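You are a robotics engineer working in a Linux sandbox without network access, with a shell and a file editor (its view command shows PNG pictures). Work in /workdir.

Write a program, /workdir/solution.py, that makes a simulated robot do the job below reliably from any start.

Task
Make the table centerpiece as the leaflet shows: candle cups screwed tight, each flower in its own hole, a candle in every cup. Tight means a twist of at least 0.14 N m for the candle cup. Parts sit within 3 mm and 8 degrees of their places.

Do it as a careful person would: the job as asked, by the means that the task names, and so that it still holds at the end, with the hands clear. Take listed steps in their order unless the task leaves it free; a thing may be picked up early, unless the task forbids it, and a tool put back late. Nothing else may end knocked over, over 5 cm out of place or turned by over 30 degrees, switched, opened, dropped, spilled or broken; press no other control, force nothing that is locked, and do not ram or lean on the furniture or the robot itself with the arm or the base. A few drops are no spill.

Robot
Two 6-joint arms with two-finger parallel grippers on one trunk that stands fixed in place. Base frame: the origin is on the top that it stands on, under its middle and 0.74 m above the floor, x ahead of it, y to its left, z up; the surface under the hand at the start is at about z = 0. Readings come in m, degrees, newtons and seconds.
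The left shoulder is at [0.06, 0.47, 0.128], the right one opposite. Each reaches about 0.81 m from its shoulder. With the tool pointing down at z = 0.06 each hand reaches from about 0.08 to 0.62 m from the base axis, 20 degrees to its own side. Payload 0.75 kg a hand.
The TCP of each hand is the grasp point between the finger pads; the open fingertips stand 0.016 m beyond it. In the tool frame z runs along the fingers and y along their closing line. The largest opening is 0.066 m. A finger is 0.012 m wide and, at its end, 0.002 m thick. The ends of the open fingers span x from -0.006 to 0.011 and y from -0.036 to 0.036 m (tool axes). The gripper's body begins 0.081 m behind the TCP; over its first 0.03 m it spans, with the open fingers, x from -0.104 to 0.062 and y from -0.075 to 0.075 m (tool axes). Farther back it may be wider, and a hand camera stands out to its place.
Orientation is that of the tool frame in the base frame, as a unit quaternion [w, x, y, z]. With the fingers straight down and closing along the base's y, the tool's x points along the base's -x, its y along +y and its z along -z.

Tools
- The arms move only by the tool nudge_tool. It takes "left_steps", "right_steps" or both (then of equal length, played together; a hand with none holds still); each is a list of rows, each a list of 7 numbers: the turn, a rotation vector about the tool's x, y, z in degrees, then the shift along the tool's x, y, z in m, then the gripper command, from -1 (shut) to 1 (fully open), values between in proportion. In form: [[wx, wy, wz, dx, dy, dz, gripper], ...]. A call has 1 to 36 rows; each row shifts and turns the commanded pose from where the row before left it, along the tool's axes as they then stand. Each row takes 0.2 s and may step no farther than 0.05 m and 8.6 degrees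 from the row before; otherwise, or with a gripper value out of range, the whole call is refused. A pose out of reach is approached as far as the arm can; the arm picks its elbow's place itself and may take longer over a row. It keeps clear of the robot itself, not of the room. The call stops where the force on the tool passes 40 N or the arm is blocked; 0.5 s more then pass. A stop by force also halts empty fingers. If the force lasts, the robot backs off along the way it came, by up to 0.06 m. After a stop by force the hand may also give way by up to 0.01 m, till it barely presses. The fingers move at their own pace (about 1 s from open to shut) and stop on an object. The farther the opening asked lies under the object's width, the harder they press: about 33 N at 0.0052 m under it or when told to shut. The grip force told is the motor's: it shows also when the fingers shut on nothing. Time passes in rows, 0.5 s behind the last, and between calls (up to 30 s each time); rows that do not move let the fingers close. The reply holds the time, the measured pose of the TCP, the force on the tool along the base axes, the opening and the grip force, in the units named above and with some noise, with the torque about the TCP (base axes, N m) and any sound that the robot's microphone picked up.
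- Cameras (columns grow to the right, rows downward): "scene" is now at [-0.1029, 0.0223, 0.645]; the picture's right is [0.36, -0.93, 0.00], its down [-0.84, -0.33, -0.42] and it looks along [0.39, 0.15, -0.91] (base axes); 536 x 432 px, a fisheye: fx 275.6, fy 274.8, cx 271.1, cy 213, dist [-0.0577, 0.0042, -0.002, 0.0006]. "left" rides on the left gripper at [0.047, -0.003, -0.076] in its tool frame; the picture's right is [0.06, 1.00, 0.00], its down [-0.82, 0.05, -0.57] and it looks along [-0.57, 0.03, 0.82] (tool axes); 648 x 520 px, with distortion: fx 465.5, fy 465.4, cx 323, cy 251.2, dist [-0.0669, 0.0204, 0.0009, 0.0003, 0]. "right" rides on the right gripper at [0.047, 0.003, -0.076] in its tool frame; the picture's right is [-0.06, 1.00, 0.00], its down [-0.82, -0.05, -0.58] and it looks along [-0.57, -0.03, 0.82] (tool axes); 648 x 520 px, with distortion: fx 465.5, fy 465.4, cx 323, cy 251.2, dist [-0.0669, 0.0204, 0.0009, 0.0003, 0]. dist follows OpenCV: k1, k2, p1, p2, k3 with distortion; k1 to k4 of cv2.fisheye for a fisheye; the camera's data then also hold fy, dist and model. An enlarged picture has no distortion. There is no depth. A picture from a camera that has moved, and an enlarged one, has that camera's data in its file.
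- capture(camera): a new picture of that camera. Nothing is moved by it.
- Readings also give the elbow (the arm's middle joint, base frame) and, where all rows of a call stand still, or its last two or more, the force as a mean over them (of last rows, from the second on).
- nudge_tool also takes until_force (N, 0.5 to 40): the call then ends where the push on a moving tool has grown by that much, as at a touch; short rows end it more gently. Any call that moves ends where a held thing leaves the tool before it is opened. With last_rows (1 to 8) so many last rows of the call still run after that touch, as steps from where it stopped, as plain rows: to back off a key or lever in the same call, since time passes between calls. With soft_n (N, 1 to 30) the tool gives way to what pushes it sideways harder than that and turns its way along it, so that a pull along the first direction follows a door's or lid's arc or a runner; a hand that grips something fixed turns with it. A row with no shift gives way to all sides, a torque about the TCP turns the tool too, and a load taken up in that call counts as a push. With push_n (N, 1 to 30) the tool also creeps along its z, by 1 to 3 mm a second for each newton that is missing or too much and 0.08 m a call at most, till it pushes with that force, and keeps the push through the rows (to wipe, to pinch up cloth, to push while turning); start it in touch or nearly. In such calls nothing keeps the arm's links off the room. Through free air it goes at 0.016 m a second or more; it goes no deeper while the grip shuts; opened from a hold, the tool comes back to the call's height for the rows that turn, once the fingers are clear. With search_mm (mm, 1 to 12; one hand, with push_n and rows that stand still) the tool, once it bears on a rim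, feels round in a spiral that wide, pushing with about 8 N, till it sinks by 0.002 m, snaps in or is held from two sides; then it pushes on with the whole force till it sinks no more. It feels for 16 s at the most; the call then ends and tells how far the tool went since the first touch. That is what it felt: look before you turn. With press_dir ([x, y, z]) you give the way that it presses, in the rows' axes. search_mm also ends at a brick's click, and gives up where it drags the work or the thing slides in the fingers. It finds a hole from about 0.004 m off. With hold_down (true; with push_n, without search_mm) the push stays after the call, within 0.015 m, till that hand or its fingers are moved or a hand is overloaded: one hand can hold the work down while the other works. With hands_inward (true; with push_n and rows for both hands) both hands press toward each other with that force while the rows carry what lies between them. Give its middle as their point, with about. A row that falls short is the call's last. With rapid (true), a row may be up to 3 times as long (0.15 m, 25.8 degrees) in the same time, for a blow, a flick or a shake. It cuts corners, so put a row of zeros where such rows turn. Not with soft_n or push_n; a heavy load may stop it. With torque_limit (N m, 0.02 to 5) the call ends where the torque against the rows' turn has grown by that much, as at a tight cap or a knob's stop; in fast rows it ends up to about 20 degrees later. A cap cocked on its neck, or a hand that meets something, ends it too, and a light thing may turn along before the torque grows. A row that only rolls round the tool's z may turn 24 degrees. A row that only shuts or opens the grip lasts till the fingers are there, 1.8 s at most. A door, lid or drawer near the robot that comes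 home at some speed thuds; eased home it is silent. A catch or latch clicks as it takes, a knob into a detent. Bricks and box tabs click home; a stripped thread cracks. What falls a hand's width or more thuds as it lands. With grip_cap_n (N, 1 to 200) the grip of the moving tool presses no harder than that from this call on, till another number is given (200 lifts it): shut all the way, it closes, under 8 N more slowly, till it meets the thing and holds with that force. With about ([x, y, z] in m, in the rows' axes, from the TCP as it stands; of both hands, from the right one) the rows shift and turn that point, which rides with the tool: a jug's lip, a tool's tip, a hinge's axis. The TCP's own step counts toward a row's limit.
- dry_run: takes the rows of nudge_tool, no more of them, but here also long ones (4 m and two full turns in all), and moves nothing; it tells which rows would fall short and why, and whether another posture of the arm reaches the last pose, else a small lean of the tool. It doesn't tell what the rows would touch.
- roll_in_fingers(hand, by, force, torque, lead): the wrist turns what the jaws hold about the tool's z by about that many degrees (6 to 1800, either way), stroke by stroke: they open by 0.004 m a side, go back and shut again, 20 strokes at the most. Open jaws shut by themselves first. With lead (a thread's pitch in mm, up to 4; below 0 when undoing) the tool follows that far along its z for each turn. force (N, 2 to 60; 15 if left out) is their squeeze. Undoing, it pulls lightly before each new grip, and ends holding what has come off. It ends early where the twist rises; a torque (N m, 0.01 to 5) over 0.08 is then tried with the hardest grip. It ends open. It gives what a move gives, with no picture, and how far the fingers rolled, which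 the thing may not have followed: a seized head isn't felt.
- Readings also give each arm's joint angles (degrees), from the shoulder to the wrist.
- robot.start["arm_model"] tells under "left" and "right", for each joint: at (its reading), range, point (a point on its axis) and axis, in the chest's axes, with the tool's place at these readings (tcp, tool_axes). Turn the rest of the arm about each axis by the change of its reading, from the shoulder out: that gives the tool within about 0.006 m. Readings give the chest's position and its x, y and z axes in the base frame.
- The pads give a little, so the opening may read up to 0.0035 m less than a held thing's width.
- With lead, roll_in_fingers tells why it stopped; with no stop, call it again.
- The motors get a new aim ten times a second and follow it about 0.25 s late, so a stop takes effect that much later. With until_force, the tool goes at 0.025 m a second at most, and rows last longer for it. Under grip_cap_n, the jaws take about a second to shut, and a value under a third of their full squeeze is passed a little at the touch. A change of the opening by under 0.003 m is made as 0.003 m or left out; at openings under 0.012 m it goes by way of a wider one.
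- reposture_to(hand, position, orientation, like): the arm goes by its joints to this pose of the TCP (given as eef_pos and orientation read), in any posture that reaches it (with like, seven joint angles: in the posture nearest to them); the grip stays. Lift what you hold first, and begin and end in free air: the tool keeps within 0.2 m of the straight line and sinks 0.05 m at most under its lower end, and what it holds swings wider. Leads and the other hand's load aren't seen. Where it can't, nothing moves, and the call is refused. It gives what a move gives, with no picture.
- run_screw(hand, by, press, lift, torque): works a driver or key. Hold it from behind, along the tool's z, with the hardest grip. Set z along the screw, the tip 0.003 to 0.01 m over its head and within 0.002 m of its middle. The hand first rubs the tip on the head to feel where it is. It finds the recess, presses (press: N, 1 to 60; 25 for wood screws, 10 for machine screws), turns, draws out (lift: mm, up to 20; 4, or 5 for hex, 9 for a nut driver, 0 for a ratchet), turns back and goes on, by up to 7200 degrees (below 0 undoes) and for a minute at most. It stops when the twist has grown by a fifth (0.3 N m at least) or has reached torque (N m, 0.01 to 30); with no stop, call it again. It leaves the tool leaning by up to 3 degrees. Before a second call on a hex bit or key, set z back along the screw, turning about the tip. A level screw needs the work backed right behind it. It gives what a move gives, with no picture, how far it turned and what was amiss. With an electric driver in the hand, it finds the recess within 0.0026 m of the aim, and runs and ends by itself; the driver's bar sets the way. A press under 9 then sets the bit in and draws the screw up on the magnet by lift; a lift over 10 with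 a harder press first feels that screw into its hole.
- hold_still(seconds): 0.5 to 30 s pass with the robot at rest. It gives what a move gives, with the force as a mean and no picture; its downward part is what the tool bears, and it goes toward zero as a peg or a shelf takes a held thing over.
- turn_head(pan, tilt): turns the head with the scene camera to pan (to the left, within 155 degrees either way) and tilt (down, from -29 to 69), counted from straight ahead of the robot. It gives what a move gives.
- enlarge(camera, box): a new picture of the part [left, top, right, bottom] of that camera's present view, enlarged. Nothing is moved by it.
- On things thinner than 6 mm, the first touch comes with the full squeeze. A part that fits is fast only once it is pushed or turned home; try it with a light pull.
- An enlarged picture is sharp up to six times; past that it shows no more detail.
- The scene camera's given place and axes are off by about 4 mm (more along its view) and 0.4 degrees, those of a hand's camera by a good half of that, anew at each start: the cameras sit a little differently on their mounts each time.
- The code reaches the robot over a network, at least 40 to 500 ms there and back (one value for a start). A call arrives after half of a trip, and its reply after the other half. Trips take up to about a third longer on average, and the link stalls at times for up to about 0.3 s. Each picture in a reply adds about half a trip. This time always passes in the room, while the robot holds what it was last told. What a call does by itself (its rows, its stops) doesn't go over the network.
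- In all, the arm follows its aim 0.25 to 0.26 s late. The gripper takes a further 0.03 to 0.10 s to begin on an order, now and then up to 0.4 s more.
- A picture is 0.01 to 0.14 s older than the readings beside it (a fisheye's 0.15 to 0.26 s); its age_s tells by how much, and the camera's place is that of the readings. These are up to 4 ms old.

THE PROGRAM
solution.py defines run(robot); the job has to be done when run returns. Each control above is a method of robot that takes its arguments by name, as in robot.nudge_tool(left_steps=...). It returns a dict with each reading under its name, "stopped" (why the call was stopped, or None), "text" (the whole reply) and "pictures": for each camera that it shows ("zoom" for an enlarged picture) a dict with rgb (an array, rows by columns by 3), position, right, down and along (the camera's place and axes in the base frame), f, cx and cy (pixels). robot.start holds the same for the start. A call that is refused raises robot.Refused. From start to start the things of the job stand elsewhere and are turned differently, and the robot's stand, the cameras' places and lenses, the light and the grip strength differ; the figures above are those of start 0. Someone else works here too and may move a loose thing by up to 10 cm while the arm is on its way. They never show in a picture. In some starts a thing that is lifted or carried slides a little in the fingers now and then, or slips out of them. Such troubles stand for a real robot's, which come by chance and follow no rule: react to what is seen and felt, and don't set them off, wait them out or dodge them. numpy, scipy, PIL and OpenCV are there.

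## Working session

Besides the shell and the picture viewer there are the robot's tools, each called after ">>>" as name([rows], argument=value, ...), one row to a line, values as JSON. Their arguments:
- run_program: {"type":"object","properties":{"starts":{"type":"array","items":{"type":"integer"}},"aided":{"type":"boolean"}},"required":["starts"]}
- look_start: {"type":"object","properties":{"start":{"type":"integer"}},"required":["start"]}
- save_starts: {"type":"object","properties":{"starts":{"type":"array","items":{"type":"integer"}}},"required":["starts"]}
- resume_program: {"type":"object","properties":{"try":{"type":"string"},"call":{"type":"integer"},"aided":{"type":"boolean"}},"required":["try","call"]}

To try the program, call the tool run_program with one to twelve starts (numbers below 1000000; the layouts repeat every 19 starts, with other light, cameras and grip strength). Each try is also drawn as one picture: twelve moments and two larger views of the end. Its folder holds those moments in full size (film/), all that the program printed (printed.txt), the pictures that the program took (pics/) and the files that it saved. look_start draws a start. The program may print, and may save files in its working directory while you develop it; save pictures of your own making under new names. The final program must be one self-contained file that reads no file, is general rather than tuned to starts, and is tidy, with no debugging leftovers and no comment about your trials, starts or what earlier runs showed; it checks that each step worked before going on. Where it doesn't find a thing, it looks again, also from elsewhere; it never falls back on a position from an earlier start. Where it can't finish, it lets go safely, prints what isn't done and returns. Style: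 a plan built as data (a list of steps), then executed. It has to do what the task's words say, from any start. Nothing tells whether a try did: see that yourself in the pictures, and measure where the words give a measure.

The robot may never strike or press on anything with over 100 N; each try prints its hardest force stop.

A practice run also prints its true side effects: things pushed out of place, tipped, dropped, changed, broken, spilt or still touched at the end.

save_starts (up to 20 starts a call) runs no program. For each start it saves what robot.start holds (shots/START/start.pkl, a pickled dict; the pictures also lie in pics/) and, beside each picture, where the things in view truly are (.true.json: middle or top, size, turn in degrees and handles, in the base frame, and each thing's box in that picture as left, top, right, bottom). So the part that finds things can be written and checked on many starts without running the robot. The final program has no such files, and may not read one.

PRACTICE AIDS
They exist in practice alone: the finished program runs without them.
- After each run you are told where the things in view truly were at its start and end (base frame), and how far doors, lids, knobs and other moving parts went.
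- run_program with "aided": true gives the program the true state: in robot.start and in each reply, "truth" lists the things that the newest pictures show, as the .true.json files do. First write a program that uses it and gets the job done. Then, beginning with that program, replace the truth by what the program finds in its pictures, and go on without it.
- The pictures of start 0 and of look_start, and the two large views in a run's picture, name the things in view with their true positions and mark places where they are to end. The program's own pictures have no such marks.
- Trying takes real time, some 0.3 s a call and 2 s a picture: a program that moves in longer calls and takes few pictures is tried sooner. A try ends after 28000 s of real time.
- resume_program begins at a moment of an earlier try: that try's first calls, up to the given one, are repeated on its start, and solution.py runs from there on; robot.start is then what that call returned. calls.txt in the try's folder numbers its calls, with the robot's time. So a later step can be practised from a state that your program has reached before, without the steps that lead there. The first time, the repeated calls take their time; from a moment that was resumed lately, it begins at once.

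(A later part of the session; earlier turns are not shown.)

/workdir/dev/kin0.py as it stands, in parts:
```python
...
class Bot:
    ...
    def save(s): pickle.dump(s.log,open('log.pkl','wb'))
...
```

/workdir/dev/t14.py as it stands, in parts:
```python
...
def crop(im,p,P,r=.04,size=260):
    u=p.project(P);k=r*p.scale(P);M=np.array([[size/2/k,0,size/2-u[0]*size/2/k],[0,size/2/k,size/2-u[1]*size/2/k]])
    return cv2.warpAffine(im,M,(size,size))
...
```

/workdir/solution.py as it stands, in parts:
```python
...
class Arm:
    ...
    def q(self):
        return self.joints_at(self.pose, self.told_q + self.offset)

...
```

```bash
cd /workdir; cmp solution.py dev/final_v2.py && cmp solution.py runs/047_start212/solution.py && echo same
cat > dev/t72.py <<'E'
import numpy as np
from scipy.optimize import least_squares
D={
212:"368 132 83|R 435 260,M 418 125,H 408 57,M 309 70,R 301 3,R 400 -10,H 426 193,M 328 206,H 318 138,R 336 273,C 382 233,C 355 30,C 368 132,U 381 233,U 368 132",
213:"409 -33 93|R 467 -166,M 355 32,H 463 -98,M 459 -30,R 352 100,R 367 -172,H 455 37,M 363 -104,H 360 -36,R 452 105,C 409 -34,C 403 69,C 416 -135,U 403 69,U 415 -135",
214:"353 32 -89|R 300 168,M 404 -35,H 304 -36,M 401 101,R 306 -105,R 405 -103,H 403 34,M 303 32,H 302 100,R 400 170,C 351 134,C 353 32,C 355 -70,U 355 -70,U 351 134",
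215:"367 69 -92|R 421 203,M 419 135,H 417 68,M 317 70,R 313 -65,R 321 207,H 315 2,M 415 -1,H 319 139,R 413 -69,C 367 69,C 370 171,C 364 -33,U 370 171,U 364 -33",
216:"347 -29 -2|R 210 -74,M 281 24,H 413 -81,M 345 -78,R 213 26,R 481 -84,H 278 -76,M 417 19,H 349 21,R 485 16,C 245 -25,C 348 -28,C 449 -33,U 347 -29,U 245 -25",
217:"403 -16 -103|R 324 -137,M 467 39,H 452 -27,M 354 -5,R 482 106,R 385 128,H 369 62,M 436 -94,H 339 -71,R 421 -160,C 380 -115,C 426 83,C 403 -16,U 426 83,U 403 -16",
218:"181 32 -87|R 223 170,M 226 103,H 230 35,M 234 -33,R 138 -107,R 239 -101,H 127 97,M 131 29,H 135 -39,R 123 165,C 187 -70,C 174 134,C 181 32,U 174 134,U 187 -70",
219:"300 60 5|R 431 121,M 363 115,H 372 16,M 304 10,R 440 22,R 160 98,H 237 4,M 228 104,H 295 110,R 169 -2,C 402 68,C 299 60,C 198 51,U 300 60,U 401 68",
220:"247 118 -176|R 386 77,M 319 73,H 250 68,M 183 64,R 108 160,R 114 60,H 176 164,M 244 168,H 312 173,R 380 178,C 349 125,C 247 118,C 145 112,U 349 125,U 145 112",
221:"346 -10 -93|R 290 -144,M 295 -8,H 396 -13,M 393 -80,R 302 128,R 389 -148,H 299 60,M 398 55,H 293 -76,R 402 124,C 346 -10,C 350 92,C 341 -112,U 341 -112,U 346 -10",
222:"360 -22 -3|R 227 35,M 357 -72,H 425 -76,M 431 24,R 222 -64,R 493 -80,H 289 -68,M 295 32,H 362 28,R 498 20,C 360 -22,C 258 -16,C 462 -27,U 258 -16,U 360 -22",
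223:"348 42 -94|R 406 175,M 298 45,H 293 -22,M 402 107,R 390 -97,R 306 181,H 302 112,M 393 -29,H 398 39,R 290 -91,C 348 42,C 342 -60,C 354 144,U 354 144,U 348 42"}
P=[(k,68*(i-2),-50) for i,k in enumerate("RHMHR")]+[(k,68*(i-2),50) for i,k in enumerate("RMHMR")]+[(k,x,0) for k in "CU" for x in(-102,0,102)]
for s,t in D.items():
    h,b=t.split('|');x,y,a=map(float,h.split());a=np.radians(a);R=np.array([[np.cos(a),np.sin(a)],[-np.sin(a),np.cos(a)]])
    used=set();worst=0
    for p in b.split(','):
        k,u,v=p.split();l=R@[float(u)-x,float(v)-y]
        d,i=min((np.hypot(*(l-q[1:])),i) for i,q in enumerate(P) if q[0]==k);used.add(i);worst=max(worst,d)
    print(s,len(used),'distinct places, worst %.1f mm'%worst)
E
python3 dev/t72.py
python3 - <<'E'
from PIL import Image
import glob
W=Image.new('RGB',(4*400,3*300))
for i,d in enumerate(sorted(glob.glob('/workdir/runs/047_*'))):
    im=Image.open(sorted(glob.glob(d+'/film/*.png'))[-1]).convert('RGB');w,h=im.size
    W.paste(im.crop((int(w*.22),int(h*.1),int(w*.78),int(h*.1+w*.42))).resize((400,300),Image.LANCZOS),(i%4*400,i//4*300))
W.save('/workdir/v/end047.png')
E
```

```text
same
212 15 distinct places, worst 1.9 mm
213 15 distinct places, worst 1.7 mm
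214 15 distinct places, worst 1.3 mm
215 15 distinct places, worst 0.9 mm
216 15 distinct places, worst 1.4 mm
217 15 distinct places, worst 0.8 mm
218 15 distinct places, worst 1.7 mm
219 15 distinct places, worst 1.1 mm
220 15 distinct places, worst 1.6 mm
221 15 distinct places, worst 1.5 mm
222 15 distinct places, worst 1.0 mm
223 15 distinct places, worst 1.6 mm
```

View /workdir/v/end047.png

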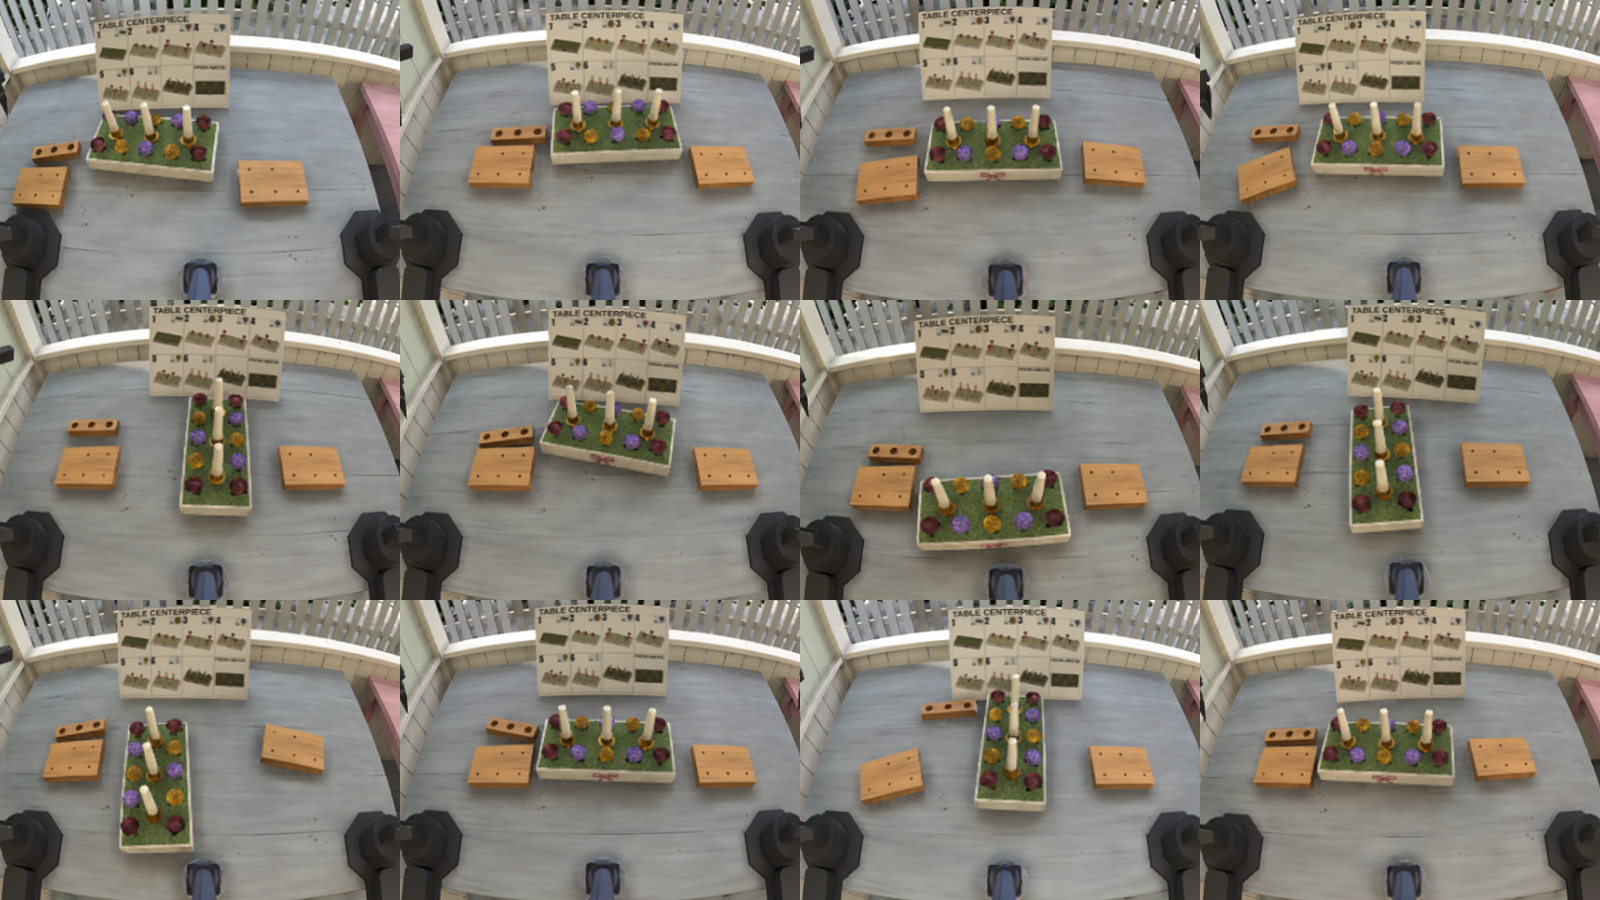

